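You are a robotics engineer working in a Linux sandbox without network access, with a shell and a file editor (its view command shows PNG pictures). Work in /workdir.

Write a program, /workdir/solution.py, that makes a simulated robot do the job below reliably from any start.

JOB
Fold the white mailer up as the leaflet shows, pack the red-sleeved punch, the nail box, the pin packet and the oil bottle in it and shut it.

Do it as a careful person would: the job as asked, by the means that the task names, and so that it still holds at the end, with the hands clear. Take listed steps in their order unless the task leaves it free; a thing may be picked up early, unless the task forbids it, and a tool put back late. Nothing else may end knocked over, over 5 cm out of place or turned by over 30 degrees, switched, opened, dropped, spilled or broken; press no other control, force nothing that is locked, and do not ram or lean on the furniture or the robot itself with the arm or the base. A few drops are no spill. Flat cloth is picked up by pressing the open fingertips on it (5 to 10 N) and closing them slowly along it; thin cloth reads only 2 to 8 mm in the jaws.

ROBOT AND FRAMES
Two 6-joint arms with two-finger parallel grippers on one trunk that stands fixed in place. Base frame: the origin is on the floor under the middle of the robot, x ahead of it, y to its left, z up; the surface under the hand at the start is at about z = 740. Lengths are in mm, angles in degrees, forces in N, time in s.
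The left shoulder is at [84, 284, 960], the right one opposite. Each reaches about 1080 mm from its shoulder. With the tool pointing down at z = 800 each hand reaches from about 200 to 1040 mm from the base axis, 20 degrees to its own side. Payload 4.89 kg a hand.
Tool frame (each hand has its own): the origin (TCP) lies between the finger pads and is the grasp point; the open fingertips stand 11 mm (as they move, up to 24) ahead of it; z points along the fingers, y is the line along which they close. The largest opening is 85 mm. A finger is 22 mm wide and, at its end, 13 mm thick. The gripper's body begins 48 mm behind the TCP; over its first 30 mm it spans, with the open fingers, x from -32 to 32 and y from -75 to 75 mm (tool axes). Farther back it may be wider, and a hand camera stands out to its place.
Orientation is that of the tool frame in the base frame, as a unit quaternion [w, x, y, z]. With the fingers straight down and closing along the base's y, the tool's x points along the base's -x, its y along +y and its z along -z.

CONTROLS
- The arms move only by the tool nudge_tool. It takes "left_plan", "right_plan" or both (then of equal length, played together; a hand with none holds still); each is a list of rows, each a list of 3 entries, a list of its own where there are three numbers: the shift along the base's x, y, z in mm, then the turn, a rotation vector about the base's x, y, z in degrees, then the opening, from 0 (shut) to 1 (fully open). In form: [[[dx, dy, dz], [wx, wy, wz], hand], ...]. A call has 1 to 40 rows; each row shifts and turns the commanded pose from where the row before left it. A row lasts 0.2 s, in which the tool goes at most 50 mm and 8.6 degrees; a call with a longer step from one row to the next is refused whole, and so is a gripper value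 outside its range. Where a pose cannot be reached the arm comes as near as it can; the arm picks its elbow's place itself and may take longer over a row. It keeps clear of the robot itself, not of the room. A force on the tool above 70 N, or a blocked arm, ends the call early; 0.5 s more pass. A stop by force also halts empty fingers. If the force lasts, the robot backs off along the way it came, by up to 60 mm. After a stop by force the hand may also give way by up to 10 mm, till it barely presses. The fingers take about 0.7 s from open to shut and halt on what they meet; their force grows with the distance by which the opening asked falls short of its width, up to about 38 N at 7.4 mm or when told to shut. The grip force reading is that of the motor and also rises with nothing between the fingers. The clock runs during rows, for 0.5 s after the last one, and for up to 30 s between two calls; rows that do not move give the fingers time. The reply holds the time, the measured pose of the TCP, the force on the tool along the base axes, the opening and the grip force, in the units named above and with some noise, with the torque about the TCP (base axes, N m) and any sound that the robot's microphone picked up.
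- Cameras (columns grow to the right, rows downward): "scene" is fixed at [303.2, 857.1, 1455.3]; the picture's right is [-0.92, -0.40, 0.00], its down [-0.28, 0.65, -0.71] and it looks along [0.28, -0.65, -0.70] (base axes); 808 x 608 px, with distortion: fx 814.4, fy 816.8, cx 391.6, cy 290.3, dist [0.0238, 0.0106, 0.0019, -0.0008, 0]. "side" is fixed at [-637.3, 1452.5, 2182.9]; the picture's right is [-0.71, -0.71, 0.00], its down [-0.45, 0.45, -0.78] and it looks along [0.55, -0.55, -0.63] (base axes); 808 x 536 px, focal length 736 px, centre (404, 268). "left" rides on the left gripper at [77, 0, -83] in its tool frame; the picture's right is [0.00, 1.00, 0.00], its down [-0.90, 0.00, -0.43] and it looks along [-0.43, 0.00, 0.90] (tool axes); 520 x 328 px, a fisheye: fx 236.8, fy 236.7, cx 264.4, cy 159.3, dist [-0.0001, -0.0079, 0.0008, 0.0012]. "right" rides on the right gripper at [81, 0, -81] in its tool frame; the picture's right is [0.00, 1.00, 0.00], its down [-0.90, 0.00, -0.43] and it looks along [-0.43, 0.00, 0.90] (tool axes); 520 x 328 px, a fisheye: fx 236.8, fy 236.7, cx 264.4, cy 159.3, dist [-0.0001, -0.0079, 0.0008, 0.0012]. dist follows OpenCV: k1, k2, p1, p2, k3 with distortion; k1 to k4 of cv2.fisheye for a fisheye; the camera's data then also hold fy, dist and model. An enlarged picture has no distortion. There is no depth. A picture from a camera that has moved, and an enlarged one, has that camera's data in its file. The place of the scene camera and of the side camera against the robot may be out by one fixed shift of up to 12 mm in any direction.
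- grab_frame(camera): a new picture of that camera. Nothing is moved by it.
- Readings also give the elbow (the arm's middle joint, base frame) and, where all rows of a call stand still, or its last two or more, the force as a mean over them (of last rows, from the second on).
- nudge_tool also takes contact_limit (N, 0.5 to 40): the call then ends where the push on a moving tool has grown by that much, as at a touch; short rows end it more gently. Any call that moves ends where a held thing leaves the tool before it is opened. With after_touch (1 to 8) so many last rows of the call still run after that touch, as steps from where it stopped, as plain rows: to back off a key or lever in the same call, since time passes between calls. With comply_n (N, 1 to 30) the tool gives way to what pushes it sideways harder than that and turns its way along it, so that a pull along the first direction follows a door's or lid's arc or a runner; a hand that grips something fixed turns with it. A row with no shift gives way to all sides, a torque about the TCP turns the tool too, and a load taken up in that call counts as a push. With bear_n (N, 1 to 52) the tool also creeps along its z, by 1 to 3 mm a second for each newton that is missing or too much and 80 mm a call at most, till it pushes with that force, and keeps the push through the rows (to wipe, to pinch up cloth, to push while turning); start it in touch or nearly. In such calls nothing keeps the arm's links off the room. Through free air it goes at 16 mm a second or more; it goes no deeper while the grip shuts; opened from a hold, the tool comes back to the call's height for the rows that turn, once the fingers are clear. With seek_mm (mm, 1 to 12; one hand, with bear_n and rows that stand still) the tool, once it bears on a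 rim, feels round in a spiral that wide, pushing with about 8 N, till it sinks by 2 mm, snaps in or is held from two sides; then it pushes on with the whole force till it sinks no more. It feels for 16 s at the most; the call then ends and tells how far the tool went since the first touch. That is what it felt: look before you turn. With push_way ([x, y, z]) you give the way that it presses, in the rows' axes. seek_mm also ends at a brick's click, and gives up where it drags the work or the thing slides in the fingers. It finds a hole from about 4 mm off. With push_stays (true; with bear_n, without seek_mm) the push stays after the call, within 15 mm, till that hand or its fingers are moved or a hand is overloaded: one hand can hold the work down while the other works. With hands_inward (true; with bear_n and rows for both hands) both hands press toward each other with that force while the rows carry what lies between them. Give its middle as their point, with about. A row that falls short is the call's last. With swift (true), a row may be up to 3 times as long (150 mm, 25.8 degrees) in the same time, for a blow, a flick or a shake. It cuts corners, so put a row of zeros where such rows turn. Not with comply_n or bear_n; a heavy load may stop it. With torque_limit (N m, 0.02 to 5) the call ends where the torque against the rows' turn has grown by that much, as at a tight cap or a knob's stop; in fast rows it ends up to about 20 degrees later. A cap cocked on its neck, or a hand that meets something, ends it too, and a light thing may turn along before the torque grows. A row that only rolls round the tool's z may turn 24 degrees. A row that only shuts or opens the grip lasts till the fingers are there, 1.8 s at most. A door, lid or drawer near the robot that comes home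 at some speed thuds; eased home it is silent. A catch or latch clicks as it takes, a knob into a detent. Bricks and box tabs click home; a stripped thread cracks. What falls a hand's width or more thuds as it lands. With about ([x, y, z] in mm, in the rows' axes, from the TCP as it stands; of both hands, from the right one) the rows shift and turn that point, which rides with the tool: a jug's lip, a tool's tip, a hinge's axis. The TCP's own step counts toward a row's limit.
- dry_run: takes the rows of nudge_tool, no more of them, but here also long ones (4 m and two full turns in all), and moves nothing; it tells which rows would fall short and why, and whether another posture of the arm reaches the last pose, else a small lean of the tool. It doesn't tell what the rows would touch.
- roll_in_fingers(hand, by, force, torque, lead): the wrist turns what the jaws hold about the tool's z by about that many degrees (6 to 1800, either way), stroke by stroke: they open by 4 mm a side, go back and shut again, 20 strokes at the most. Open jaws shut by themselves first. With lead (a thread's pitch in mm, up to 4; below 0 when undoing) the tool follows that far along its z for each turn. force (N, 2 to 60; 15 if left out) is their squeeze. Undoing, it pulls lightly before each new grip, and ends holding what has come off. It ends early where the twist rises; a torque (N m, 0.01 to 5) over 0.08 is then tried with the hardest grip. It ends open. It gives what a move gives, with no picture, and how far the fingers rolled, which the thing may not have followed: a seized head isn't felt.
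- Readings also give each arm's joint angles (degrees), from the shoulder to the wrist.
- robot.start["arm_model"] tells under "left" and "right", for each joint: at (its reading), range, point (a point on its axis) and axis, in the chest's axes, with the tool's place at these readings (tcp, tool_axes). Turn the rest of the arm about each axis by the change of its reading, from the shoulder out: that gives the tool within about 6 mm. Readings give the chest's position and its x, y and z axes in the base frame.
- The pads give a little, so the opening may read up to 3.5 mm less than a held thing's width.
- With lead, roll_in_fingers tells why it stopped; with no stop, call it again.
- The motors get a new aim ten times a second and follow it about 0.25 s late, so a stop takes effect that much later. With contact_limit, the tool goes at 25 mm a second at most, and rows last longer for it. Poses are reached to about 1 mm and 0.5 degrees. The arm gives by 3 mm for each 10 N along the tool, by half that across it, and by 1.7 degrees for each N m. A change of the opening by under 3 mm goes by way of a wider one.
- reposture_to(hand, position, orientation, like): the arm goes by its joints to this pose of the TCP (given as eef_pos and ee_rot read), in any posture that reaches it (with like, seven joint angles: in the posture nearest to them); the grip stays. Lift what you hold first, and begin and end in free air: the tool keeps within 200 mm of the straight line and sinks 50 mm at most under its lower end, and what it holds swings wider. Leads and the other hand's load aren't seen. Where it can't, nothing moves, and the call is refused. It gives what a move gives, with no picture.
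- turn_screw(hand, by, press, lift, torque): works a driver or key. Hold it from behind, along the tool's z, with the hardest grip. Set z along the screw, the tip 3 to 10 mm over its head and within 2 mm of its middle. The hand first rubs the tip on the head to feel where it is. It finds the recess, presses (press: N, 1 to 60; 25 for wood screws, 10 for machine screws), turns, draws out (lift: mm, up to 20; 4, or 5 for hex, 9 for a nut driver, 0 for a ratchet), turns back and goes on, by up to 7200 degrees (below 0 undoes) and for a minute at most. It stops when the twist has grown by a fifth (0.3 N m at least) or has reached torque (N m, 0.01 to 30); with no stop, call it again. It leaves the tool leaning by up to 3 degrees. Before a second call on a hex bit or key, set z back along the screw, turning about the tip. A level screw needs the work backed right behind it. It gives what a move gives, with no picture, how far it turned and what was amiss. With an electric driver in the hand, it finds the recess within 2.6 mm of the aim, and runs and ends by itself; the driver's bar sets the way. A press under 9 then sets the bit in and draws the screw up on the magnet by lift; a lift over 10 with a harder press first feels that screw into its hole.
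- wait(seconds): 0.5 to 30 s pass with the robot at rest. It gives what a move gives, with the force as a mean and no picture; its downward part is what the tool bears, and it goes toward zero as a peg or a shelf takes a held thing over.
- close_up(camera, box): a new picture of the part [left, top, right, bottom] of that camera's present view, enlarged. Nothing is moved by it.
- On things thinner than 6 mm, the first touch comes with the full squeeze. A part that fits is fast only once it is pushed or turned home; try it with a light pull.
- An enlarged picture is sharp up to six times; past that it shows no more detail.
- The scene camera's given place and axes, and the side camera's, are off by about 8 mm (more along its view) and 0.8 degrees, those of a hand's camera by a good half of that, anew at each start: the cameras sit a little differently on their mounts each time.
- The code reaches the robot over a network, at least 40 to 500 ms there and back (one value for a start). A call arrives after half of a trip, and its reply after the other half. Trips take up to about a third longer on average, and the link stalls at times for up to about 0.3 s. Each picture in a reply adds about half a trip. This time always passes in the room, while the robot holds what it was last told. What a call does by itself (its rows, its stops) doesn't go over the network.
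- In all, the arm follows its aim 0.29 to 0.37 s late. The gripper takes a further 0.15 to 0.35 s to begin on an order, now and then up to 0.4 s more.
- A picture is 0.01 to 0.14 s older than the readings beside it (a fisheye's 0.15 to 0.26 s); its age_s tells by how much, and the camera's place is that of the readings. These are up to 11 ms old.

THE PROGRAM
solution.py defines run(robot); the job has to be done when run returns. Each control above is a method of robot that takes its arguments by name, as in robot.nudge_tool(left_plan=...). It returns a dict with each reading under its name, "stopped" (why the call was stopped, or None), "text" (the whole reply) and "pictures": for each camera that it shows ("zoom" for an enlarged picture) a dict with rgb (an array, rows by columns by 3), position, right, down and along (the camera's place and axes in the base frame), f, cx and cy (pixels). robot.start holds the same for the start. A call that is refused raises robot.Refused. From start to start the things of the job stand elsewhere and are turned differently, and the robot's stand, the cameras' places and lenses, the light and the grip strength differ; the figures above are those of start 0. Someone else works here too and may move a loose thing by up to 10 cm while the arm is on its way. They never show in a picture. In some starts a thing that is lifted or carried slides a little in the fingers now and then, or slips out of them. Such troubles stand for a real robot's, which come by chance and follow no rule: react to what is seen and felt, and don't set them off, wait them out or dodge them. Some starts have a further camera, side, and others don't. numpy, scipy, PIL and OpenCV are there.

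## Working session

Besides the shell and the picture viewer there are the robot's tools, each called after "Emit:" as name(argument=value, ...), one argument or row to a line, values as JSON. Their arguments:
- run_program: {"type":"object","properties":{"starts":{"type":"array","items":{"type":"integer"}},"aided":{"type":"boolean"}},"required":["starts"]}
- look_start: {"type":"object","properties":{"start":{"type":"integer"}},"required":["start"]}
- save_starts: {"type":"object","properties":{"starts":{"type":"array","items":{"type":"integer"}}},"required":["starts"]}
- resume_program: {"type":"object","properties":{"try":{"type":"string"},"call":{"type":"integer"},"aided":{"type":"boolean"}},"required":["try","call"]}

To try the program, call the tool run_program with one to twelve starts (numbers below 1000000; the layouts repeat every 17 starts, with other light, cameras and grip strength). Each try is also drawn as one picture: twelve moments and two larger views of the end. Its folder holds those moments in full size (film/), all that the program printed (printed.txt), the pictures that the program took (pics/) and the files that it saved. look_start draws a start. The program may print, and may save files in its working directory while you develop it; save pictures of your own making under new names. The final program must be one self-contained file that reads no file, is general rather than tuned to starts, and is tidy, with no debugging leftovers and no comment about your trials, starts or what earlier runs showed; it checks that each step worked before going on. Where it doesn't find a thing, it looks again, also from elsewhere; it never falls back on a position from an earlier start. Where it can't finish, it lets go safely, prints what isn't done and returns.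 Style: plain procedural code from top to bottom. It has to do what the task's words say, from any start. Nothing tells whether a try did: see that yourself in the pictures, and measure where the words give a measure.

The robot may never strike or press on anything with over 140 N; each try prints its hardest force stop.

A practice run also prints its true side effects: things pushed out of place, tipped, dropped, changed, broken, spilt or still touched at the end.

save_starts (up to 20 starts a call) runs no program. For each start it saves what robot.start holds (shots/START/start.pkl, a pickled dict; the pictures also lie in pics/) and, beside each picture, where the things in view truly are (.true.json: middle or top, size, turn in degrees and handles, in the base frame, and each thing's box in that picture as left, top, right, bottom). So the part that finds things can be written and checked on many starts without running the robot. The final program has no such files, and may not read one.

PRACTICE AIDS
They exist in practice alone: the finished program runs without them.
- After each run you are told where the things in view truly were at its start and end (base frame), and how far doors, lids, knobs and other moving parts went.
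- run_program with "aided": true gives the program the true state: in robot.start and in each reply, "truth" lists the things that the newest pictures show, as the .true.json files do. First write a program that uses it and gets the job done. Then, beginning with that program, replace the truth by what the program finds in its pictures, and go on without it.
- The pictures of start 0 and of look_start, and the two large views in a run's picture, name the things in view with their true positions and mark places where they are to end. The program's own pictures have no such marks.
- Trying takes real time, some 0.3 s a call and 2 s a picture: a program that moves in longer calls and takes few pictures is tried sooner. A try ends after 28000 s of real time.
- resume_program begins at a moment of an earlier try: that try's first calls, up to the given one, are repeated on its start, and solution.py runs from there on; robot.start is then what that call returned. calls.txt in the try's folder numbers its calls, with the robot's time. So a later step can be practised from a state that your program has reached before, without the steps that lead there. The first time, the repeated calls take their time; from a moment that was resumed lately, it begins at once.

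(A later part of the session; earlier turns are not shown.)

```bash
cd /workdir; cat src/h_plan.py src/i_run.py; cat mk2; cat e/leaf3.py; cat src/dev.py
```

```text
# ---------------------------------------------------------------- room on the table

CELL = 5
CELLS = grid(np.arange(100, 1200, CELL), np.arange(-850, 950, CELL), [TABLE]).reshape(220, -1, 3)
LEVELS = np.array([8, 24, 42, 60, *range(80, 301, 20), 900], np.float32)


def cells(points):
    index = np.rint((points[..., :2] - CELLS[0, 0, :2]) / CELL).astype(np.int32)
    return np.clip(index[..., 0], 0, CELLS.shape[0] - 1), np.clip(index[..., 1], 0, CELLS.shape[1] - 1)


def distance_from(mask):
    return cv2.distanceTransform((mask == 0).astype(np.uint8), cv2.DIST_L2, 5).clip(0, 400) * CELL


def raised(heights, points, height):
    """A height map with a block of this height standing over the points."""
    block = np.zeros_like(heights)
    cv2.fillConvexPoly(block, cv2.convexHull(np.stack(cells(points)[::-1], -1)), float(height))
    return np.maximum(heights, block)


def footprint(name, thing):
    """Points over a thing's footprint; the punch's takes in its shaft and its rest."""
    length, across, ahead = (176, 54, 27) if name == 'punch' else (*thing.size[:2], 0)
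    if name == 'oil bottle':
        length, ahead = 72, 10
    local = grid(np.linspace(-length / 2, length / 2, 5) + ahead, (-across / 2, across / 2))
    return thing.centre + local @ np.stack([thing.way, np.cross(UP, thing.way)])


def with_things(heights, without=None):
    for name, thing in now.things.items():
        if name != without:
            heights = raised(heights, footprint(name, thing), thing.size[2] + 6 * (name == 'punch'))
    return heights


def with_mailer(heights, box):
    points, _, owners, _ = pose_mailer(box)
    for name in PANELS:
        heights = raised(heights, points[owners == name], max(CARD, points[owners == name, 2].max() - TABLE))
    return heights


def map_table(views):
    """Whatever is not wood, mailer or thing is an obstacle; white ones rise backward like the leaflet.

    Behind the table stands a wall.
    """
    def count(masks):
        return sum(lookup(mask, project(view, CELLS)).astype(int) for view, mask in zip(views, masks))

    def solid(mask, size):
        return cv2.morphologyEx(mask.astype(np.uint8), cv2.MORPH_OPEN, np.ones((size, size), np.uint8)) > 0

    def largest(mask):
        _, labels, stats, _ = cv2.connectedComponentsWithStats(mask.astype(np.uint8))
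        return labels == 1 + np.argmax([*stats[1:, cv2.CC_STAT_AREA], 0])

    wood, shown = count([view.wood for view in views]), count([view.lit for view in views])
    white, empty = count([view.card for view in views]) > 0.55 * shown, np.zeros(wood.shape, np.float32)
    bare, blank = wood > 0.55 * shown, with_mailer(empty, now.box) > 0
    now.inland = distance_from(raised(empty, CELLS[largest(solid(bare | blank, 5)) & solid(bare, 3)], 1) == 0)
    known = distance_from(with_mailer(with_things(empty), now.box)) < 12
    taken = solid(np.maximum.accumulate(now.inland > 15, 0) & (wood == 0) & ~known, 3)
    depth = np.cumsum(taken, 0)
    depth -= np.maximum.accumulate(depth * ~taken, 0)
    least = np.where(distance_from(white) < 25, 20, 85)
    now.fixed = (np.clip(1.5 * CELL * depth, least, 280) * taken).astype(np.float32)
    now.fixed[np.flatnonzero(now.inland.any(1))[-1] + 1:] = LEVELS[-1]


def field_of(heights):
    """For each level, how far each cell is from what stands that high."""
    return np.stack([distance_from(heights > low) for low in [0, *LEVELS[:-1]]], -1)


def obstacles(without=None):
    return field_of(with_mailer(with_things(now.fixed, without), now.box))


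def gap(field, points):
    return np.hypot(field[cells(points)], np.maximum(points[..., 2:].astype(np.float32) - TABLE - LEVELS, 0)).min(-1)


def hand_balls(hand, place, axes, opening):
    """The middles and radii of balls that cover the hand and the wrist, and the arm's strain."""
    opening = np.asarray(opening, float)
    half, reach = opening / 2, finger_reach(opening)
    parts = [(0, s * y, z, r) for s in (1, -1) for y, z, r in ((half + 5, reach - 10, 11), (half + 16, reach - 50, 16), (56, -72, 23))]
    parts += [(0, 0, -75, 34), (0, 0, -140, 45), (78, 0, -88, 28)]
    local = np.stack([np.stack(np.broadcast_arrays(*part, opening), -1) for part in parts], -2)
    strain, _, wrist = posture(hand, place, axes)
    middles = place[..., None, :] + local[..., :3] @ np.swapaxes(axes, -1, -2)
    return np.concatenate([middles, wrist], -2), np.array([part[3] for part in parts] + [58] * 3), strain


def pose_cost(hand, field, place, axes, opening, margin=20):
    """How far the hand comes within the margin of an obstacle, or the arm is past its easy range."""
    middles, radii, strain = hand_balls(hand, place, axes, opening)
    return np.maximum((margin + radii - gap(field, middles)).max(-1), strain)


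def path_cost(costs):
    return costs.max(-1) + 3 * costs.mean(-1)


def rehearse(steps, place, folds):
    """The poses of each hand and the mailer's points in these steps at this place. Nothing moves."""
    kept = dict(now.aim), now.box, now.origin, now.axes
    set_frame(place, -90)
    now.box = SimpleNamespace(origin=now.origin, axes=now.axes, folds=dict(folds))
    now.rehearsal, points = {hand: [] for hand in HANDS}, []
    go_to(beside_mailer())
    now.rehearsal = {hand: [] for hand in HANDS}
    for step, arguments, _ in steps:
        points.append(pose_mailer(now.box)[0][::3])
        step(*arguments)
        go_to(beside_mailer())
    result = SimpleNamespace(hands={hand: [np.array(part) for part in zip(*poses[::2])] for hand, poses in now.rehearsal.items()},
                             mailer=np.unique(np.vstack(points), axis=0), box=now.box)
    (now.aim, now.box, now.origin, now.axes), now.rehearsal = kept, None
    return result


def choose_place(steps, folds, wish):
    """The place nearest to the wished one at which these steps keep clear of what must not be moved."""
    trial = rehearse(steps, wish, folds)
    field = field_of(raised(now.fixed, footprint('punch', now.things['punch']), 38))

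    def cost(shift):
        floor = trial.box.origin + shift + grid((-60, 60), (-110, 110), [0])
        return (sum(path_cost(pose_cost(hand, field, place + shift, axes, opening, 25))
                    for hand, (place, axes, opening) in trial.hands.items())
                + path_cost(np.maximum(25 - gap(field, trial.mailer + shift), 0))
                + 3 * max(0, 15 - now.inland[cells(floor)].min()) + np.linalg.norm(shift * (2, 1, 0)) / 40)

    best = np.zeros(3)
    for step, count in ((30, 8), (10, 2)):
        best = min(best + step * grid(range(-2, 3), range(-count, count + 1), [0]), key=cost)
    return wish + best[:2]


def clear_the_way(trials):
    """Move aside each small thing that lies where the work will go on, or where it would be hard to pick up."""
    busy = np.zeros(now.fixed.shape, np.uint8)
    for trial in trials:
        balls = [hand_balls(hand, *poses)[:2] for hand, poses in trial.hands.items()] + [(trial.mailer, 8)]
        for middles, radii in balls:
            radii = np.broadcast_to(radii, middles.shape[:-1])
            low = middles[..., 2] - radii < TABLE + 36
            for x, y, radius in zip(*cells(middles[low]), radii[low]):
                cv2.circle(busy, (int(y), int(x)), int(np.ceil(radius / CELL)), 1, -1)
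    room = distance_from(busy)
    for name in sorted(list(THINGS)[1:], key=lambda name: -now.things[name].centre[1]):
        for _ in range(3):
            thing, here = now.things[name], obstacles(without=name)
            later = field_of(with_mailer(with_things(now.fixed, name), trials[-1].box))
            others = np.array([other.centre for other in now.things.values() if other is not thing])

            def cost(centres, way, spare):
                points = footprint(name, SimpleNamespace(centre=centres[:, None], way=way, size=thing.size))
                tips = centres * (1, 1, 0) + (TABLE + 8) * UP
                grips = [pose_cost('left', later, *tip_at(tips, leaning(18, s * way), thing.size[1] + 24)[:3], spare) for s in (1, -1)]
                return np.maximum(spare - room[cells(points)].min(-1), 0) + np.minimum(*grips), points

            if cost(thing.centre[None], thing.way, 8)[0][0] < 1:
                break
            centres, options = grid(range(400, 820, 15), range(0, 720, 15), [thing.centre[2]]), []
            for way in map(flat, range(0, 180, 30)):
                costs, points = cost(centres, way, 30)
                apart = np.linalg.norm(centres[:, None] - others, axis=-1).min(-1)
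                costs += (np.maximum(25 - here[cells(points)][..., 0].min(-1), 0) + np.maximum(100 - apart, 0)
                          + 3 * np.maximum(25 - now.inland[cells(points)].min(-1), 0)
                          + np.linalg.norm(centres - thing.centre, axis=-1) / 100)
                options.append((costs.min(), centres[costs.argmin()], way))
            if attempt(shift_thing, name, *min(options, key=lambda option: option[0])[1:]):
                break
        else:
            raise Trouble(f'the {name} could not be moved aside')


def move_blank(routes, height):
    """Carry the blank at this height along the cheapest route, with the hand and the slots that suit it best.

    A route is an extra cost and the poses (x, y, yaw) that the blank passes through.
    """
    field, options, grips = field_of(with_things(now.fixed)), [], {}
    blank = pose_mailer(SimpleNamespace(origin=0.6 * height * UP, axes=np.eye(3), folds={}))[0][::8]
    for side in (1, -1):
        work_on(side)
        grip, axes, _, _ = at_slots(height)
        grips[side] = now.axes.T @ (grip - now.origin), now.axes.T @ axes
    for extra, poses in routes:
        poses = np.array([(*now.origin[:2], heading(now.axes[:, 0])), *poses])
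        path = np.vstack([np.linspace(a, b, int(np.linalg.norm((b - a) / (25, 25, 6))) + 2) for a, b in zip(poses, poses[1:])])
        turns = spin(np.outer(np.radians(path[:, 2]), UP))
        origins = path * (1, 1, 0) + TABLE * UP
        extra += path_cost(np.maximum(30 - gap(field, origins[:, None] + blank @ turns.swapaxes(1, 2)), 0).max(-1)) + len(path) / 10
        options += [(extra + 2 * path_cost(pose_cost(hand, field, origins + turns @ grip, turns @ axes, 36)), hand, side, path)
                    for hand in HANDS for side, (grip, axes) in grips.items()]
    _, hand, side, path = min(options, key=lambda option: option[0])
    park(HANDS[hand == 'left'])
    work_on(side)
    pinch_slots(hand)
    way = [at_slots(height, rows=6)]
    for x, y, yaw in path:
        set_frame((x, y), yaw)
        way.append(at_slots(height))
    move({hand: way + [stay(2), at_slots(min(12, height), rows=6), at_slots(5, rows=2)]}, step=25, swing=6.5)
    let_go(hand, 48, 60)


def slide_blank_off():
    move_blank([(0, [(*(now.origin + 110 * flat(way))[:2], heading(now.axes[:, 0]))]) for way in range(0, 360, 15)], 9)


def bring_blank(place):
    """Bring the blank to its place with the front wall toward the robot; if it lies far out, in two goes."""
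    yaw = heading(now.axes[:, 0])
    turned = yaw + wrap(-90 - yaw)
    routes = [(0, [(*via, yaw), (*via, goal), (*place, goal)])
              for via in [now.origin[:2], place, *grid(range(420, 701, 70), range(-200, 151, 70))]
              for goal in (turned - 360, turned, turned + 360) if abs(goal - yaw) < 330]
    move_blank(routes + [(60, [(*via, yaw)]) for via in grid((560, 620), (-100, -30, 40))], 75)


# ---------------------------------------------------------------- a blank that is pinched in the leaflet's foot

def at_leaflet(leaflet, depth, opening=0, lift=0, rows=1):
    """The fingers astride the right edge of the leaflet's board. At a depth of 70 that edge meets the palm."""
    slope = leaflet.back * sin(LEAFLET_LEAN) + UP * cos(LEAFLET_LEAN)
    axes = pointing(-slope, leaflet.left * cos(28) - slope * sin(28))
    return tip_at(leaflet.corner + 75 * slope + depth * leaflet.left + lift * UP, axes, opening, rows)


def grip_leaflet(leaflet, depth):
    move({'right': over('right', at_leaflet(leaflet, -50, 64), 200)
          + [at_leaflet(leaflet, 25, 64, rows=3), at_leaflet(leaflet, depth, 40, rows=2), stay(4, 0), stay(1)]})
    check_width('right', 1.5, 6, 'the leaflet')


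def release_leaflet():
    back = -130 * now.aim['right'][1][:, 2]
    move({'right': [stay(4, 30), shifted('right', back, 6), shifted('right', back + 100 * UP)]})


def pinched_length(leaflet):
    """How far from the corner the blank lies in the line of the leaflet's foot."""
    steps = np.arange(0, 300, CELL)
    blank = with_mailer(np.zeros(CELLS.shape[:2], np.float32), now.box) > 0
    return (steps * blank[cells(leaflet.corner + np.outer(steps, leaflet.left))]).max()


def strip_blank(leaflet):
    """Hold the leaflet's corner up and off the wall, set a fingertip against the card's edge and ease them apart."""
    def at_foot(along, away=0):
        axes = leaning(24, 0.25 * drawn.left - drawn.back, -drawn.back)
        return tip_at(drawn.corner + along * drawn.left + 14 * UP + axes @ (11, 13, -away), axes, 0)

    drawn = leaflet_at(leaflet.corner - 70 * leaflet.back, heading(leaflet.back) - 6)
    length, depth = pinched_length(leaflet), 65
    move({'left': over('left', at_foot(length + 50, 150), 200), 'right': over('right', at_leaflet(leaflet, -50, 64), 200)})
    try:
        grip_leaflet(leaflet, depth)
        move({'right': [at_leaflet(leaflet, depth, 0, 8, 2), at_leaflet(drawn, depth, 0, 25, 10)]})
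        for along in length + vec(45, 75, 105):
            move({'left': [at_foot(along, 45)]})
            if not move({'left': [at_foot(along)]}, contact_limit=4):
                break
        move({'left': [shifted('left', 12 * drawn.back, 8)]}, contact_limit=2)
        for _ in range(150):
            push = force('left') @ drawn.left
            apart = measured('right')[0] - at_leaflet(drawn, 70)[0] - measured('left')[0] + at_foot(0)[0]
            if apart @ drawn.left > (-10 if push < 3 else 35):
                break
            step, share = np.clip((30 - push) / 4, -2, 6), 1 if push < 4 else 0.2
            depth += (1 - share) * step
            move({'left': [shifted('left', -share * step * drawn.left, 2)],
                  'right': [at_leaflet(drawn, depth, 0, 25, 2), stay(1 if push < 12 else 10)]})
        move({'right': [at_leaflet(drawn, depth + 15, 0, 25, 3)]})
        move({'left': [shifted('left', 15 * drawn.left - 20 * drawn.back, 3), at_foot(depth, 150)]})
        move({'right': [at_leaflet(drawn, depth + 15, rows=8)]})
    finally:
        release_leaflet()


def unpinch_blank(views, least):
    """Find the blank, and strip it out if at least this length of it is pinched."""
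    for least in (least, 5, 5, np.inf):
        leaflet = find_leaflet(find_blank(views))
        if not leaflet or pinched_length(leaflet) < least:
            return
        now.leaflet_home, views = now.leaflet_home or leaflet, None
        attempt(strip_blank, leaflet)


def slide_leaflet(leaflet, goal):
    try:
        grip_leaflet(leaflet, 30)
        move({'right': [at_leaflet(leaflet, 30, 0, 4, 2), at_leaflet(goal, 30, 0, 4, 12), at_leaflet(goal, 30)]})
    finally:
        release_leaflet()


def put_leaflet_back():
    for _ in range(4):
        leaflet = find_leaflet(look(STATIONS[0]))
        if leaflet and np.linalg.norm(leaflet.corner - now.leaflet_home.corner) < 20:
            return
        if leaflet:
            attempt(slide_leaflet, leaflet, now.leaflet_home)
    raise Trouble('the leaflet could not be put back')


# ---------------------------------------------------------------- the job
# A step comes with its arguments and the least angles at which it must leave its creases.

FIRST_FOLDS = (
    (start_walls, (), {'front': 15, 'back': 15}),
    (stand_walls, (), {'front': 70, 'back': 70}),
    (fold_ears, (1,), {'right front ear': 45, 'right back ear': 45}),
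    (fold_ears, (-1,), {'left front ear': 45, 'left back ear': 45}),
    (raise_side, (-1,), {'left outer': 32, 'left top': -20, 'back': 60}))
LAST_FOLDS = (
    (raise_side, (1,), {'right outer': 32, 'right top': -20, 'back': 60}),
    (roll_side, (-1,), {'left outer': 80, 'left top': 20, 'left inner': 60, 'back': 60}),
    (roll_side, (1,), {'right outer': 80, 'right top': 20, 'right inner': 60}))
SHUTTING = (
    (fold_wings, (), {'lid': 22, 'left wing': 70, 'right wing': 70}),
    (shut_lid, (), {'lid': 70, 'tuck': 70}))


def work_through(steps):
    """Do each step and look at what it did; try again where it fell short."""
    for step, arguments, least in steps:
        for _ in range(4):
            attempt(step, *arguments)
            look_at_mailer(least)
            short = [name for name, angle in least.items() if angle_of(name) < angle]
            if not short:
                break
        else:
            raise Trouble(f'not folded far enough: {", ".join(short)}')


def take_to(place, carry):
    """Carry the mailer until it is seen at its place."""
    for _ in range(6):
        if np.linalg.norm(now.origin[:2] - place) < 15 and abs(wrap(heading(now.axes[:, 0]) + 90)) < 5:
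            return
        attempt(carry, place)
        look_at_mailer()
    raise Trouble('the mailer could not be brought to its place')


def survey():
    views = calibrate() + look(STATIONS[0]) + look(STATIONS[1])
    now.things = {name: find_thing(name, views) for name in THINGS}
    map_table(views)


def free_blank(views):
    """Slide the blank out from anything that it lies against, so that it can be lifted."""
    for least in (25, 15, 10, 10):
        unpinch_blank(views, least - 5)
        survey()
        if distance_from((now.fixed > 0) & (now.fixed < LEVELS[-1]))[cells(pose_mailer(now.box)[0])].min() > least:
            return
        attempt(slide_blank_off)
        views = None
    raise Trouble('the blank is caught')


def make_room():
    """Choose where to fold the first side, where the last and where to pack, and clear these places."""
    first = choose_place(FIRST_FOLDS, {}, vec(570, -20))
    trials = [rehearse(FIRST_FOLDS, first, {})]
    second = choose_place(LAST_FOLDS, trials[0].box.folds, first)
    trials.append(rehearse(((carry_tray, (second,), {}),) + LAST_FOLDS, first, trials[0].box.folds))
    packing = tuple((put_in, (HANDS[name == 'punch'], name, 1), {}) for name in THINGS) + SHUTTING
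    third = choose_place(packing, trials[1].box.folds, vec(590, min(second[1], 30)))
    trials.append(rehearse(((carry_tray, (third,), {}),) + packing, second, trials[1].box.folds))
    trials[2].box.folds = trials[1].box.folds
    trials[2].box.origin = vec(*third, TABLE)
    clear_the_way(trials)
    return first, second, third


def run(robot):
    vars(now).update(robot=robot, reply=robot.start, held={}, clicks=0, rehearsal=None, wood={}, calibrated=False,
                     mount={hand: np.zeros(6) for hand in HANDS}, side=1, things={}, leaflet_home=None)
    now.aim = {hand: (*measured(hand), min(FULL, width(hand))) for hand in HANDS}
    undone = ['folding the mailer', *(f'packing the {name}' for name in THINGS), 'shutting the lid']
    try:
        free_blank([prepare(hand, robot.start['pictures'][hand]) for hand in HANDS])
        first, second, third = make_room()
        look_at_mailer()
        take_to(first, bring_blank)
        work_through(FIRST_FOLDS)
        take_to(second, carry_tray)
        work_through(LAST_FOLDS)
        undone.pop(0)
        take_to(third, carry_tray)
        for name in THINGS:
            pack(name)
            undone.pop(0)
        work_through(SHUTTING)
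        if now.leaflet_home:
            undone = ['putting the leaflet back']
            put_leaflet_back()
        print('The mailer is folded, packed and shut.')
    except Trouble as trouble:
        withdraw()
        print(f'Stopped because {trouble}. Not done: {", ".join(undone)}.')
#!/bin/bash
cd /workdir; cat src/[a-i]_*.py "$@" > solution.py; python3 -m py_compile solution.py; wc -l solution.py

DEV.k = 0
@hook('move')
def dev_move(f, *a, **k):
    try: return f(*a, **k)
    finally:
        m = DEV.T['white mailer']; DEV.k += 1
        if getattr(DEV, 'loud', 0): log('R', fm(measured('right')[0]), fm(force('right')), width('right'), 'L', fm(measured('left')[0]), fm(force('left')), 'M', fm(m['centre']), m['yaw'], *[f"{k[:4]}:{fm(DEV.T[k]['centre'])}" for k in ('left inner wall', 'lid', 'leaflet') if k in DEV.T and DEV.T[k]['t'] == DEV.t])
@hook('strip_blank')
def dev_strip(f, l):
    DEV.loud = 1
    try: f(l)
    finally: DEV.loud = 0; scene_shot(300)
@hook('find_leaflet')
def dev_leaf(f, views):
    l = f(views); L = DEV.T.get('leaflet', dict(centre=[0, 0], yaw=0)); c = vec(*L['centre'][:2], TABLE) + turn(UP, L['yaw']) @ (210, -96.5, 0)
    log('leaflet', l and f'{fm(l.corner[:2])} {heading(l.back):.1f} pinched {pinched_length(l)}', 'true', fm(c[:2]), L['yaw'] + 90); return l


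# DEV
import zlib, base64, pickle, builtins, sys, time, traceback, copy
DEV = SimpleNamespace(T={}, n=0, data=[], scene=None, t=0, truth=False, extra=False, shots=True, stop=None, probe=())
TN = {'front': 'front wall', 'back': 'back wall', 'lid': 'lid', 'tuck': 'tuck flap'}
for _s in ('left ', 'right '):
    TN.update({_s + a: _s + b for a, b in (('front ear', 'front ear'), ('back ear', 'back ear'), ('wing', 'lid wing'), ('outer', 'outer wall'), ('top', 'wall top'), ('inner', 'inner wall'))})
ab = lambda n: ''.join(w[0] for w in n.split()) if ' ' in n else n[:2]
def log(*a):
    with open('log.txt', 'a') as f: f.write(f'{DEV.n} {DEV.t:.0f}s ' + ' '.join(str(x) for x in a) + '\n')
def print(*a): log('PRINT', *a); builtins.print(*a)
def fm(v, d=0): return ','.join(f'{x:.{d}f}' for x in v)
def probe(s, pt):
    if DEV.scene is None: DEV.scene = s.r.grab_frame(camera='scene')['pictures']['scene']
    c = DEV.scene; d = now.origin + now.axes @ pt[:3] - c['position']; z = d @ c['along']; t = DEV.t
    x, y, w = c['cx'] + c['f'] * (d @ c['right']) / z, c['cy'] + c['f'] * (d @ c['down']) / z, c['f'] * pt[3] / z
    s.note(dict(s.r.close_up(camera='scene', box=[int(b) for b in (x - w, y - .75 * w, x + w, y + .75 * w)]), t=t))
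class Proxy:
    def __init__(s, r): s.r = r; s.start = r.start; s.Refused = r.Refused; s.note(r.start)
    def note(s, r):
        DEV.t = r.get('t', DEV.t)
        for t in r.get('truth') or []: DEV.T[t['name'].replace('white mailer ', '').replace('red-sleeved ', '')] = dict(t, t=DEV.t)
    def __getattr__(s, k):
        def call(**kw):
            r = getattr(s.r, k)(**kw); DEV.n += 1; s.note(r)
            if k == 'nudge_tool':
                for pt in DEV.probe: probe(s, pt)
                f = sys._getframe(); names = []
                while f: names.append(f'{f.f_code.co_name}:{f.f_lineno}'); f = f.f_back
                at_ = '<'.join(n for n in names[2:5] if not n.startswith(('<', 'dev_')))
                extra = [l[:150] for l in r['text'].split('\n') if not re.match(r"(t:|(left|right)(_| joints allow)|chest|stops so far|stopped|hardest press|$)", l)]
                if r['stopped'] or extra: log('   *', at_, str(r['stopped'] or '')[11:80], *extra)
                with open('trace.txt', 'a') as f:
                    o = f'{DEV.n} {at_}'
                    for h in HANDS:
                        w, x, y, z = r[h + '_ee_rot']; R = Rotation.from_quat([x, y, z, w]).as_matrix(); B, O = getattr(now, 'axes', np.eye(3)), getattr(now, 'origin', 0)
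                        o += f" |{h[0].upper() if h + '_plan' in kw else h[0]} {fm(B.T @ (r[h + '_eef_pos'] + R[:, 2] * finger_reach(min(85, r[h + '_width'])) - O))} w{r[h + '_width']} F{fm(B.T @ r[h + '_contact_force'])}"
                    m = DEV.T.get('white mailer')
                    if m: o += f" M{fm(B.T @ (m['centre'] - O * np.ones(3)))} y{m['yaw']:.0f} t{m['tilt']} " + ' '.join(f"{ab(n)}{DEV.T[t]['now']:.0f}" for n, t in TN.items() if t in DEV.T and DEV.T[t]['t'] == DEV.t and abs(DEV.T[t]['now']) > 2)
                    f.write(o + '\n')
            return r
        return call
def scene_shot(half=230):
    if not DEV.shots: return
    if DEV.scene is None: DEV.scene = now.robot.grab_frame(camera='scene')['pictures']['scene']
    c = DEV.scene; d = getattr(now, 'origin', vec(600, 0, 740)) + 60 * UP - c['position']; z = d @ c['along']
    x, y, w = c['cx'] + c['f'] * (d @ c['right']) / z, c['cy'] + c['f'] * (d @ c['down']) / z, c['f'] * half / z; H, W = c['rgb'].shape[:2]
    try: now.robot.close_up(camera='scene', box=[int(b) for b in (max(0, x - w), max(0, y - .75 * w), min(W, x + w), min(H, y + .75 * w))])
    except Exception as e: log('no shot', e)
def true_box():
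    m = DEV.T.get('white mailer')
    return m and SimpleNamespace(origin=vec(*m['centre'][:2], TABLE), axes=turn(UP, m['yaw']), folds={n: DEV.T[t]['now'] for n, t in TN.items() if t in DEV.T})
def report(tag, worked=()):
    t, b = true_box(), now.box
    s = f"{tag} at {fm(b.origin[:2])} {heading(b.axes[:, 0]):.1f}"
    if t:
        s += f" err {fm(t.axes.T @ (b.origin - t.origin) * (1, 1, 1), 1)} {wrap(heading(b.axes[:, 0]) - heading(t.axes[:, 0])):.1f}"
        s += ' ' + ' '.join(f"{ab(n)}={b.folds.get(n, 0):.0f}/{t.folds[n]:.0f}" for n in t.folds if n in worked or abs(b.folds.get(n, 0) - t.folds[n]) > 6)
    else: s += ' ' + ' '.join(f"{ab(n)}={b.folds.get(n, 0):.0f}" for n in worked)
    log(s, ' '.join(DEV.fits)); DEV.fits = []
DEV.fits = []
def hook(name):
    def deco(g):
        f = globals()[name]
        def dev_call(*a, **k): return f(*a, **k) if now.rehearsal is not None else g(f, *a, **k)
        dev_call.__name__ = name; globals()[name] = dev_call
    return deco
def dump():
    with open('data.pkl', 'ab') as f:
        while DEV.data: pickle.dump(DEV.data.pop(0), f)
def plain(o): return {k: copy.deepcopy(v) for k, v in vars(o).items()}
@hook('fit_mailer')
def dev_fit(f, *a, **k):
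    r = f(*a, **k); DEV.fits.append(f'[{r[0]:.2f} {r[1]:.1f}]'); return r
@hook('snap')
def dev_snap(f, hand):
    v = f(hand); DEV.data.append(dict(kind='view', n=DEV.n, hand=hand, pic=v.lens, T=copy.deepcopy(DEV.T), t=DEV.t)); return v
@hook('look_at_mailer')
def dev_look(f, worked=()):
    prior = plain(now.box); prior.update(origin=now.origin, axes=now.axes)
    DEV.data.append(dict(kind='look', n=DEV.n, prior=prior, worked=list(worked), mount=copy.deepcopy(now.mount)))
    if DEV.truth:
        views = look(beside_mailer(0)); box = now.box; box.origin, box.axes = now.origin, now.axes
        search_mailer(views, box, 12, 4, 4); search_folds(views, box, list(worked)); fit_mailer(views, box, {n: 8 if n in worked else 2 for n in list(PANELS)[1:]})
        if DEV.extra: look(beside_mailer(70))
        scene_shot(); report('look', worked); now.box = true_box(); set_frame(now.box.origin, heading(now.box.axes[:, 0])); dump(); return views
    try: views = f(worked)
    finally: report('look', worked); dump()
    keep_state()
    return views
@hook('find_blank')
def dev_find(f, views=None):
    try: return f(views)
    finally: report('find'); dump()
@hook('calibrate')
def dev_cal(f):
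    DEV.data.append(dict(kind='calibrate', n=DEV.n))
    try: return f()
    finally: report('calibrate'); dump()
def thing_err(name, t):
    T = DEV.T.get(name); s = f'{name} {fm(t.centre[:2])} m{t.misfit:.1f} h{t.size[2]}'
    return s + (f" err {fm((turn(UP, T['yaw']).T @ (t.centre - T['centre']))[:2] + ({'punch': 27, 'oil bottle': 10}.get(name, 0), 0), 1)} {wrap(heading(t.way) - T['yaw']):.0f}" if T else '')
@hook('spot_thing')
def dev_spot(f, name, views, near=None):
    t = f(name, views, near)
    if t is None or near is not None: log('  spot', thing_err(name, t) if t else name + ' NONE')
    return t
@hook('map_table')
def dev_map(f, views):
    f(views); log('things', ' | '.join(thing_err(n, t) for n, t in now.things.items()))
    DEV.data.append(dict(kind='map', fixed=now.fixed, inland=now.inland, things={n: plain(t) for n, t in now.things.items()}, box=plain(now.box))); dump()
@hook('choose_place')
def dev_place(f, *a):
    v = f(*a); log('place', fm(v)); return v
@hook('shift_thing')
def dev_shift(f, *a):
    log('shift', a[0], fm(a[1][:2]), f'{heading(a[2]):.0f}'); f(*a)
@hook('withdraw')
def dev_withdraw(f):
    scene_shot(); f()
@hook('is_in_tray')
def dev_in(f, name, views):
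    v = f(name, views); T = DEV.T.get(name)
    log('in tray', name, v, f"{fm(now.axes.T @ (T['centre'] - now.origin))} y{T['yaw']} t{T['tilt']}" if T else ''); return v
@hook('make_room')
def dev_room(f):
    DEV.places = f(); return DEV.places
def keep_state():
    d = {k: copy.deepcopy(v) for k, v in vars(now).items() if k in ('mount', 'wood', 'calibrated', 'fixed', 'inland', 'origin', 'axes', 'side')}
    d.update(box=plain(now.box), things={n: plain(t) for n, t in now.things.items()}, places=getattr(DEV, 'places', None))
    with open('states.pkl', 'ab') as f: pickle.dump((DEV.n, zlib.compress(pickle.dumps(d))), f)
def restore(robot, blob, n):
    d = pickle.loads(zlib.decompress(base64.b85decode(blob))); DEV.n = n; DEV.places = d.pop('places')
    vars(now).update(robot=robot, reply=robot.start, held={}, clicks=0, rehearsal=None, **d)
    now.box = SimpleNamespace(**now.box); now.things = {n: SimpleNamespace(**t) for n, t in now.things.items()}
    now.aim = {hand: (*measured(hand), min(FULL, width(hand))) for hand in HANDS}
    return DEV.places
real_run = run
def run(robot):
    try: real_run(Proxy(robot))
    except Trouble as e: print('STOP', e); withdraw()
    except Exception: log(traceback.format_exc()[-900:]); builtins.print('CRASH')
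    dump()
```

```bash
cd /workdir; cat src/c_see.py src/d_look.py
```

```text
# ---------------------------------------------------------------- pictures

def prepare(hand, picture):
    """A hand camera's picture with its colours taken relative to the table's wood."""
    rgb = picture['rgb'].astype(np.float32) + 3
    warmth = np.log(rgb[..., 0] / rgb[..., 2])
    warm = (warmth > 0.3) & (warmth < 0.9) & (rgb[..., 0] > 50)
    if warm.sum() > 8000 or hand not in now.wood:
        now.wood[hand] = np.median(rgb[warm], 0)
    rgb /= now.wood[hand]
    r, g, b = np.moveaxis(np.log(cv2.GaussianBlur(rgb, (0, 0), 0.7)), -1, 0)
    cool, green = b - r, g - (r + b) / 2
    return SimpleNamespace(
        hand=hand, lens=picture, slip=np.zeros(6), tint=rgb[..., 2] - rgb[..., 0],
        lit=np.maximum(r, b) > -0.7,
        wood=(abs(cool) < 0.17) & (abs(green) < 0.1) & (r > -0.9),
        grey=(cool > 0.17) & (cool < 0.6) & (abs(green) < 0.09) & (b > -0.45),
        card=(cool > 0.24) & (cool < 0.6) & (abs(green) < 0.09) & (b > -0.1),
        white=(cool > 0.24) & (cool < 0.6) & (abs(green) < 0.09) & (b > 0.4),
        red=(cool < -0.4) & (green < -0.35),
        yellow=(cool < -0.35) & (green > 0.12) & (r > -0.3),
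        blue=(cool > 0.66) & (b > 0.1) & (green > -0.1),
        green=(green > 0.2) & (cool > -0.1) & (cool < 0.8) & (g > -1.2))


def camera(view):
    """The camera's place and axes, corrected for how it sits on its mount."""
    lens = view.lens
    axes = np.stack([lens['right'], lens['down'], lens['along']], 1)
    error = now.mount[view.hand] + view.slip
    return lens['position'] + axes @ error[:3], axes @ spin(error[3:])


def bend(lens, angle):
    k, square = lens['dist'], angle * angle
    return angle * (1 + square * (k[0] + square * (k[1] + square * (k[2] + square * k[3]))))


def project(view, points):
    place, axes = camera(view)
    lens, d = view.lens, (points - place) @ axes
    r = np.hypot(d[..., 0], d[..., 1]) + 1e-9
    scale = bend(lens, np.minimum(np.arctan2(r, d[..., 2]), 1.5)) / r
    return d[..., :2] * scale[..., None] * (lens['f'], lens['fy']) + (lens['cx'], lens['cy'])


def back_project(view, pixels, z):
    """Where the rays through these pixels meet the level z."""
    place, axes = camera(view)
    lens = view.lens
    d = (pixels - (lens['cx'], lens['cy'])) / (lens['f'], lens['fy'])
    r = np.linalg.norm(d, axis=1, keepdims=True) + 1e-9
    angle = 2 * r - bend(lens, r)
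    rays = np.hstack([d / r * np.sin(angle), np.cos(angle)]) @ axes.T
    return place + rays * (z - place[2]) / np.minimum(rays[:, 2:], -0.05)


def lookup(image, pixels):
    """The image's values at the nearest pixels; zero outside it."""
    x, y = np.moveaxis(np.rint(pixels).astype(int), -1, 0)
    inside = (x >= 0) & (x < image.shape[1]) & (y >= 0) & (y < image.shape[0])
    return image[np.where(inside, y, 0), np.where(inside, x, 0)] * inside


# ---------------------------------------------------------------- the mailer's model

def cut_panels():
    """Each panel of the flat blank: its parent, a point on its crease, its way out and its outline."""
    def across(half):
        return half + [(-u, v) for u, v in half[::-1]]

    def along(half):
        return half + [(u, -v) for u, v in half[::-1]]

    corner = [(72 + 20 * cos(a), 268 + 20 * sin(a)) for a in range(0, 91, 30)]
    ear = [(104.8, 61), (158.8, 61), (158.8, 101), (135, 115.3), (104.8, 117.2)]
    wing = [(96.8, 122), (112, 126.3), (125.3, 137), (140.6, 156.8), (148, 170), (148, 209), (96.8, 227.5)]
    inner = [(175.9, 56), (233.4, 53), (233.4, 42), (235.4, 40), (235.4, 20), (233.4, 18)]
    panels = {
        'floor': (None, (0, 0), 0, across([(108.3, -59), (108.3, 59)])),
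        'front': ('floor', (0, -59), -90, across([(5, -110), (10.5, -119.2), (104.8, -119.2), (104.8, -59)])),
        'back': ('floor', (0, 59), 90, across([(104.8, 59), (104.8, 120)])),
        'lid': ('back', (0, 120), 90, across([(96.8, 120), (96.8, 235)])),
        'tuck': ('lid', (0, 235), 90, across([(92, 235)] + corner))}
    for s, name in ((1, 'right '), (-1, 'left ')):
        for part, parent, u, outline in (
                ('front ear', 'front', 104.8, [(u, -v) for u, v in ear]),
                ('back ear', 'back', 104.8, ear),
                ('wing', 'lid', 96.8, wing),
                ('outer', 'floor', 108.3, along([(108.3, 60.3), (169.1, 60.3)])),
                ('top', name + 'outer', 169.1, along([(169.1, 58), (175.9, 58)])),
                ('inner', name + 'top', 175.9, along(inner))):
            panels[name + part] = (parent, (s * u, 0), 90 - 90 * s, [(s * a, b) for a, b in outline])
    return panels


PANELS = cut_panels()


def rim(outline):
    """Points along an outline, on both faces of the card, with the outline's direction there."""
    points, ways = [], []
    for a, b in zip(np.array(outline, float), np.roll(outline, -1, 0)):
        count = int(np.ceil(np.linalg.norm(b - a) / 7))
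        points += [a + (b - a) * i / count for i in range(count)]
        ways += [unit(b - a) * (i > 0) for i in range(count)]
    return (np.vstack([np.c_[points, np.full(len(points), z)] for z in (0, CARD)]),
            np.vstack([np.c_[ways, np.zeros(len(ways))]] * 2))


RIMS = {name: rim(panel[3]) for name, panel in PANELS.items()}


def pose_mailer(box):
    """The rim points of the folded mailer in the base frame, and each crease's place, axis and panels."""
    frames, creases, points, ways, owners = {None: (box.axes, box.origin)}, {}, [], [], []
    for name, (parent, at, way, _) in PANELS.items():
        axes, origin = frames[parent]
        at, axis = vec(*at, CARD / 2), flat(way - 90)
        fold = turn(axis, box.folds.get(name, 0))
        frames[name] = axes @ fold, origin + axes @ (at - fold @ at)
        creases[name] = origin + axes @ at, axes @ axis, []
        above = name
        while above:
            creases[above][2].append(name)
            above = PANELS[above][0]
        points.append(RIMS[name][0] @ frames[name][0].T + frames[name][1])
        ways.append(RIMS[name][1] @ frames[name][0].T)
        owners += [name] * len(points[-1])
    return np.vstack(points), np.vstack(ways), np.array(owners), creases


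def silhouette(view, points, owners, zoom=1):
    mask = np.zeros(np.multiply(view.wood.shape, zoom), np.uint8)
    pixels = np.rint(((project(view, points) + 0.5) * zoom - 0.5) * 16).astype(np.int32)
    for name in PANELS:
        for face in np.split(pixels[owners == name], 2):
            cv2.fillPoly(mask, [face], 1, shift=4)
    return cv2.morphologyEx(mask, cv2.MORPH_CLOSE, np.ones((4 * zoom + 1,) * 2, np.uint8))


def outline_in(view, points, ways, owners):
    """The rim points on the mailer's outline in this view: their numbers, pixels, outward normals,
    and how far the outline shifts outward for each mm that they move."""
    mask = silhouette(view, points, owners, 3)
    pixels = project(view, points)
    along = project(view, points + ways) - pixels
    normals = unit(along[:, ::-1] * (1, -1) + 1e-9)
    ahead, behind = (lookup(mask, (pixels + d * normals) * 3 + 1) for d in (0.8, -0.8))
    normals *= np.where(ahead, -1, 1)[:, None]
    keep = np.flatnonzero((ahead != behind) & (np.linalg.norm(along, axis=1) > 0.1))
    pixels, normals = pixels[keep], normals[keep]
    gains = np.stack([((project(view, points[keep] + e) - pixels) * normals).sum(1) for e in np.eye(3)], 1)
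    return keep, pixels, normals, gains


def edge_offsets(view, pixels, normals, span):
    """How far along each normal the card gives way to wood, and whether it does so within the span."""
    steps = np.arange(-span - 3, span + 3.1, 0.5)
    line = (pixels[:, None] + steps[:, None] * normals[:, None]).astype(np.float32)
    tint = cv2.remap(view.tint, line[..., 0], line[..., 1], cv2.INTER_LINEAR)
    drop = cv2.GaussianBlur(tint[:, :-4] - tint[:, 4:], (7, 1), 1.2)[:, 3:-3]
    valid = lookup(view.card, line[:, 1:-11]) & lookup(view.wood, line[:, 11:-1])
    best = np.argmax(drop[:, 1:-1] * valid * np.exp(-(steps[6:-6] / span) ** 2 / 4), 1)
    before, at, after = (drop[np.arange(len(best)), best + i] for i in range(3))
    offsets = steps[6:-6][best] + np.clip((before - after) / np.minimum(before - 2 * at + after, -1e-6) / 4, -0.5, 0.5)
    return offsets, valid[np.arange(len(best)), best] & (at > 0.08)


def search_mailer(views, box, reach, swing, step):
    """Move the model to where, within this reach and swing, its outline best parts card from wood."""
    points, ways, owners, _ = pose_mailer(box)
    shifts = grid(np.arange(-reach, reach + 1, step), np.arange(-reach, reach + 1, step), [0])
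    yaws = np.arange(-swing, swing + 0.1, step / 3)
    scores = np.zeros((len(yaws), len(shifts)))
    for view in views:
        keep, _, _, gains = outline_in(view, points, ways, owners)
        few = slice(None, None, len(keep) // 70 + 1)
        edge, out = points[keep[few]] - box.origin, unit(gains[few] * (1, 1, 0)) * step
        for i, yaw in enumerate(yaws):
            inner, outer = (project(view, (edge + d) @ turn(UP, yaw).T + box.origin + shifts[:, None])
                            for d in (-out, out))
            card, wood = lookup(view.card, inner), lookup(view.wood, outer)
            scores[i] += (card & wood).sum(1) - lookup(view.wood, inner).sum(1)
    i, j = np.unravel_index(scores.argmax(), scores.shape)
    box.origin, box.axes = box.origin + shifts[j], turn(UP, yaws[i]) @ box.axes


def search_folds(views, box, expected):
    """Turn each of these creases, and the next one with it, to where the model covers most card and least wood.

    A crease leaves its expected angle only as far as the pictures speak for that.
    """
    def worth_of(view):
        height, breadth = view.wood.shape
        behind = back_project(view, grid(range(height), range(breadth))[:, ::-1], TABLE)
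        over_table = now.inland[cells(behind)].reshape(height, breadth) > 10
        return (view.white | view.grey & over_table) * 1.2 - view.wood * 0.8 - 0.2

    worths, names = [worth_of(view) for view in views], list(expected)
    box.folds = {**expected, **box.folds}

    def score(folds):
        points, _, owners, _ = pose_mailer(SimpleNamespace(origin=box.origin, axes=box.axes, folds=folds))
        return (sum((silhouette(view, points, owners) * worth).sum() for view, worth in zip(views, worths))
                - 3 * sum(abs(folds[name] - expected[name]) for name in names))

    for name in names:
        options = [{**box.folds, name: angle, child: next_angle} for child in names if PANELS[child][0] == name
                   for angle, next_angle in grid(range(0, 91, 15), range(0, 91, 15))]
        box.folds = max([box.folds] + options, key=score)
    for name in names * 2:
        box.folds = max([box.folds] + [{**box.folds, name: angle} for angle in (expected[name], *range(0, 100, 8))], key=score)


def fit_mailer(views, box, loose, rise=0.5, learn=False):
    """Fit the model's pose and its loose creases (name: how unsure) to its outline in the views.

    rise tells how far its floor may be off the table. With learn, the cameras' mounts are fitted too.
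    Returns the share of the outline that is seen where it should be, and how unsure the pose stays.
    """
    first, count = dict(box.folds), 6 + len(loose)
    mount = [3, 3, 3, 0.005, 0.005, 0.005]
    unsure = np.concatenate([[50, 50, rise, rise / 130, rise / 130, 0.5], np.radians(list(loose.values())),
                             np.multiply(mount * 2, 1 if learn else 1e-4)]
                            + [np.multiply(mount, 0.25 if now.calibrated or learn else 1)] * len(views))
    for span in (10, 8, 6, 4, 3, 2, 2, 2):
        points, ways, owners, creases = pose_mailer(box)
        state = np.concatenate([[0, 0, box.origin[2] - TABLE, -box.axes[1, 2], box.axes[0, 2], 0],
                                [np.radians(box.folds.get(n, 0) - first.get(n, 0)) for n in loose]]
                               + [now.mount[hand] * learn for hand in HANDS] + [view.slip for view in views])
        matrix, pull, hits, shown = np.diag(unsure ** -2.0), -state / unsure ** 2, 0, 1
        for k, view in enumerate(views):
            keep, pixels, normals, gains = outline_in(view, points, ways, owners)
            if not len(keep):
                continue
            offsets, found = edge_offsets(view, pixels, normals, span)
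            at, (place, axes) = points[keep], camera(view)
            slopes = np.zeros((len(keep), len(unsure)))
            slopes[:, :6] = np.c_[gains, np.cross(at - box.origin, gains)]
            for j, name in enumerate(loose):
                pivot, axis, moved = creases[name]
                slopes[:, 6 + j] = np.cross(at - pivot, gains) @ axis * np.isin(owners[keep], moved)
            for block in (HANDS.index(view.hand), 2 + k):
                slopes[:, count + 6 * block:][:, :6] = -np.c_[gains @ axes, np.cross(at - place, gains) @ axes]
            weights = found / (1 + (offsets / (span / 4)) ** 2) / (span / 2.5) ** 2
            matrix += slopes.T @ (slopes * weights[:, None])
            pull += slopes.T @ (offsets * weights)
            hits += (found & (abs(offsets) < 1.2)).sum()
            inner, outer = pixels - 3 * normals, pixels + 3 * normals
            shown += (lookup(view.wood, inner) | lookup(view.card, inner) & lookup(view.wood, outer) | found).sum()
        change = np.linalg.solve(matrix, pull)
        box.origin, box.axes = box.origin + change[:3], spin(change[3:6]) @ box.axes
        for name, angle in zip(loose, np.degrees(change[6:count])):
            box.folds[name] = box.folds.get(name, 0) + angle
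        for held, part in zip([now.mount[hand] for hand in HANDS] + [view.slip for view in views],
                              change[count:].reshape(-1, 6)):
            held += part
    spread = np.sqrt(np.diag(np.linalg.inv(matrix)))
    return hits / shown, max(spread[0], spread[1], spread[5] * 100)


# ---------------------------------------------------------------- the things to pack

THINGS = {
    'punch': ('red', (60, 32, 32)),
    'nail box': ('yellow', (70, 42, 22)),
    'pin packet': ('blue', (55, 36, 18)),
    'oil bottle': ('white', (50, 31, 18))}


def blobs(mask, least):
    """The outlines of a mask's patches."""
    mask = cv2.morphologyEx(mask.astype(np.uint8), cv2.MORPH_CLOSE, np.ones((3, 3), np.uint8))
    outlines = cv2.findContours(mask, cv2.RETR_EXTERNAL, cv2.CHAIN_APPROX_NONE)[0]
    return [outline[:, 0].astype(float) for outline in outlines if len(outline) >= least]


def match_block(view, outline, size, level, rounded):
    """Fit a block of this size, lying on any face at this level, to an outline in the picture."""
    ways, yaws, best = np.arange(0, 180, 7.5), np.arange(180.0), None
    rays = np.stack([cos(ways), sin(ways)])
    for order in ((0, 1, 2), (0, 2, 1), (1, 2, 0))[:1 if rounded else 3]:
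        length, width, height = (size[i] for i in order)
        points = back_project(view, outline, TABLE + level + height / 2)
        low, high = (points[:, :2] @ rays).min(0), (points[:, :2] @ rays).max(0)
        sight = points.mean(0) - camera(view)[0]
        ends, sides = length * abs(cos(ways - yaws[:, None])), width * abs(sin(ways - yaws[:, None]))
        slant = abs(sight[:2] @ rays / sight[2]) * height
        misses = high - low - ends - (np.hypot(sides, slant) if rounded else sides + slant)
        misfits = np.hypot(misses.std(1), 0.4 * misses.mean(1)) + 1.5 * (height > size[2])
        if best is None or misfits.min() < best.misfit:
            centre = vec(*np.linalg.lstsq(rays.T, (low + high) / 2, rcond=None)[0], points[0, 2])
            best = SimpleNamespace(centre=centre, way=flat(yaws[misfits.argmin()]), misfit=misfits.min(),
                                   size=(length, width, height), distance=np.linalg.norm(sight))
    return best


def spot_thing(name, views, near=None):
    """The best match for a thing on the table in these views, or None. Its way points to the shaft or the nozzle."""
    colour, size = THINGS[name]
    found = []
    for view in views:
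        mask, nozzles = getattr(view, colour), None
        if name == 'oil bottle':
            points, _, owners, _ = pose_mailer(now.box)
            mask = mask & (cv2.dilate(silhouette(view, points, owners), np.ones((5, 5), np.uint8)) == 0)
            nozzles = [back_project(view, outline, TABLE + 9).mean(0) for outline in blobs(view.green, 3)]
        for outline in blobs(mask, 16):
            thing = match_block(view, outline, size, 6 * (name == 'punch'), name == 'punch')
            if name == 'punch':
                ends = [lookup(view.wood, project(view, thing.centre + np.outer(s * np.arange(45, 95, 3), thing.way)))
                        for s in (1, -1)]
                thing.way *= 1 if ends[0].sum() < ends[1].sum() else -1
            if nozzles is not None:
                own = [n - thing.centre for n in nozzles if np.linalg.norm(n - thing.centre) < 48]
                if not own:
                    continue
                thing.way *= 1 if own[0] @ thing.way > 0 else -1
            x, y, _ = thing.centre
            if thing.misfit < 6 and (x > 320 and abs(y) < 610 if near is None else np.linalg.norm(thing.centre - near) < 160):
                found.append(thing)
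    for thing in found:
        thing.witnesses = sum(np.linalg.norm(other.centre - thing.centre) < 9 for other in found)
    return min((thing for thing in found if near is not None or thing.witnesses > 1), default=None,
               key=lambda thing: thing.misfit + thing.distance / 150 - thing.witnesses)


# ---------------------------------------------------------------- the leaflet's stand

LEAFLET_WIDTH, LEAFLET_LEAN = 420, 27.5


def leaflet_at(corner, yaw):
    """The leaflet's front right corner and the ways to its back and to its left."""
    return SimpleNamespace(corner=corner, back=flat(yaw), left=flat(yaw + 90))


def spot_leaflet(view):
    """Where the leaflet's outline best parts grey from wood, or None if too little of it is seen."""
    def outline(out):
        slope = vec(sin(LEAFLET_LEAN), 0, cos(LEAFLET_LEAN))
        return np.vstack([grid([-out], range(10, LEAFLET_WIDTH, 25), [0]) if out > 0 else
                          grid([0], range(10, LEAFLET_WIDTH, 25), [0]) - out * slope]
                         + [np.outer(range(10, 130, 12), slope) + (0, y, 0) for y in (-out, LEAFLET_WIDTH + out)])

    corner, yaw = vec(780, 200, TABLE), 0
    for step, count in ((12, 15), (3, 5)):
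        steps = step * np.arange(-count, count + 1)
        corners, yaws = corner + grid(steps, steps, [0]), yaw + step * np.arange(-5, 6) / 4
        scores = np.zeros((len(yaws), len(corners)))
        for i, angle in enumerate(yaws):
            inner, outer = (project(view, corners[:, None] + outline(out) @ turn(UP, angle).T) for out in (-step - 2, step + 2))
            scores[i] = (lookup(view.grey, inner) & lookup(view.wood, outer)).mean(1) - lookup(view.wood, inner).mean(1)
        i, j = np.unravel_index(scores.argmax(), scores.shape)
        corner, yaw = corners[j], yaws[i]
    return leaflet_at(corner, yaw) if scores.max() > 0.45 else None



# ---------------------------------------------------------------- looking
# A station is the place of the TCP and the roll of the upright tool.

STATIONS = ({'left': (500, 200, 1120, 0), 'right': (500, -200, 1120, 0)},
            {'left': (450, 480, 1100, 0), 'right': (680, -150, 1100, 0)},
            {'left': (640, 300, 1130, 0), 'right': (470, -420, 1100, 0)})


def go_to(stations):
    move({hand: over(hand, (within_reach(hand, vec(*place), rolled(roll)), rolled(roll), FULL, 1), 300) + [stay(3)]
          for hand, (*place, roll) in stations.items()})


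def snap(hand):
    return prepare(hand, now.robot.grab_frame(camera=hand)['pictures'][hand])


def look(stations):
    attempt(go_to, stations)
    return [snap(hand) for hand in stations]


def beside_mailer(roll=0):
    x, y, _ = now.origin + (45 * now.axes[:, 1] if angle_of('back') < 15 else 0) - (40 * cos(roll), 0, 0)
    return {'left': (x, y + 190, 1045, -roll), 'right': (x, y - 190, 1045, roll)}


def find_blank(views=None):
    """Find the flat blank in these views, or else in new ones."""
    for stations in STATIONS[:1] + STATIONS:
        views = views or look(stations)
        now.box = SimpleNamespace(origin=vec(640, 0, TABLE), axes=np.eye(3), folds={})
        search_mailer(views[1:], now.box, 300, 180, 15)
        search_mailer(views, now.box, 18, 6, 6)
        if fit_mailer(views, now.box, {}, rise=6)[0] > 0.7:
            set_frame(now.box.origin, heading(now.box.axes[:, 0]))
            return views
        views = None
    raise Trouble('the mailer was not found')


def calibrate():
    """Learn how the hand cameras sit on their mounts from the flat blank, seen with the tools rolled three ways."""
    box = now.box
    for least in (0.95, 0.92, 0.88, 0.84, 0.8):
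        x, y, _ = now.origin + 45 * now.axes[:, 1]
        views = [view for roll, z in ((-80, 1060), (80, 1060), (0, 1130))
                 for view in look({'left': (x, y + 140, z, roll), 'right': (x, y - 140, z, roll)})]
        box.origin, box.axes = now.origin, now.axes
        search_mailer(views[-2:], box, 120, 24, 12)
        search_mailer(views[-2:], box, 12, 4, 4)
        for rise in (0.5, 4):
            share, _ = fit_mailer(views, box, {'back': 1, 'lid': 1, 'tuck': 1}, rise, learn=True)
            now.origin, now.axes = box.origin, box.axes
            if share > least:
                now.calibrated = True
                return views
    raise Trouble('the blank was not seen clearly')


def look_at_mailer(worked=()):
    """Fit the mailer's model to new pictures. The creases just worked on may stand at any angle."""
    box, views, expected = now.box, [], {name: angle_of(name) for name in worked}
    box.origin, box.axes = now.origin, now.axes
    for roll, reach, swing, step, least in ((0, 12, 4, 4, 0.77), (70, 42, 12, 6, 0.66), (0, 135, 36, 9, 0.6),
                                            (70, 135, 36, 9, 0.55)):
        views = (views if roll else []) + look(beside_mailer(roll))
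        search_mailer(views, box, reach, swing, step)
        search_folds(views, box, expected)
        share, unsure = fit_mailer(views, box, {name: 8 if name in worked else 2 for name in list(PANELS)[1:]})
        if share > least and unsure < 1.5:
            set_frame(box.origin, heading(box.axes[:, 0]))
            return views
    raise Trouble('the mailer was not seen clearly')


def find_leaflet(views):
    """Find the leaflet in the first of these views, or else in new ones. None if it is not seen."""
    return spot_leaflet(views[0]) or spot_leaflet(look(STATIONS[0])[0]) or spot_leaflet(look(STATIONS[1])[0])


def find_thing(name, views):
    """Find a thing in these views, or else in more of them."""
    for stations in STATIONS + STATIONS[:1]:
        thing = spot_thing(name, views)
        if thing:
            return thing
        views = views + look(stations)
    raise Trouble(f'the {name} was not found')
```

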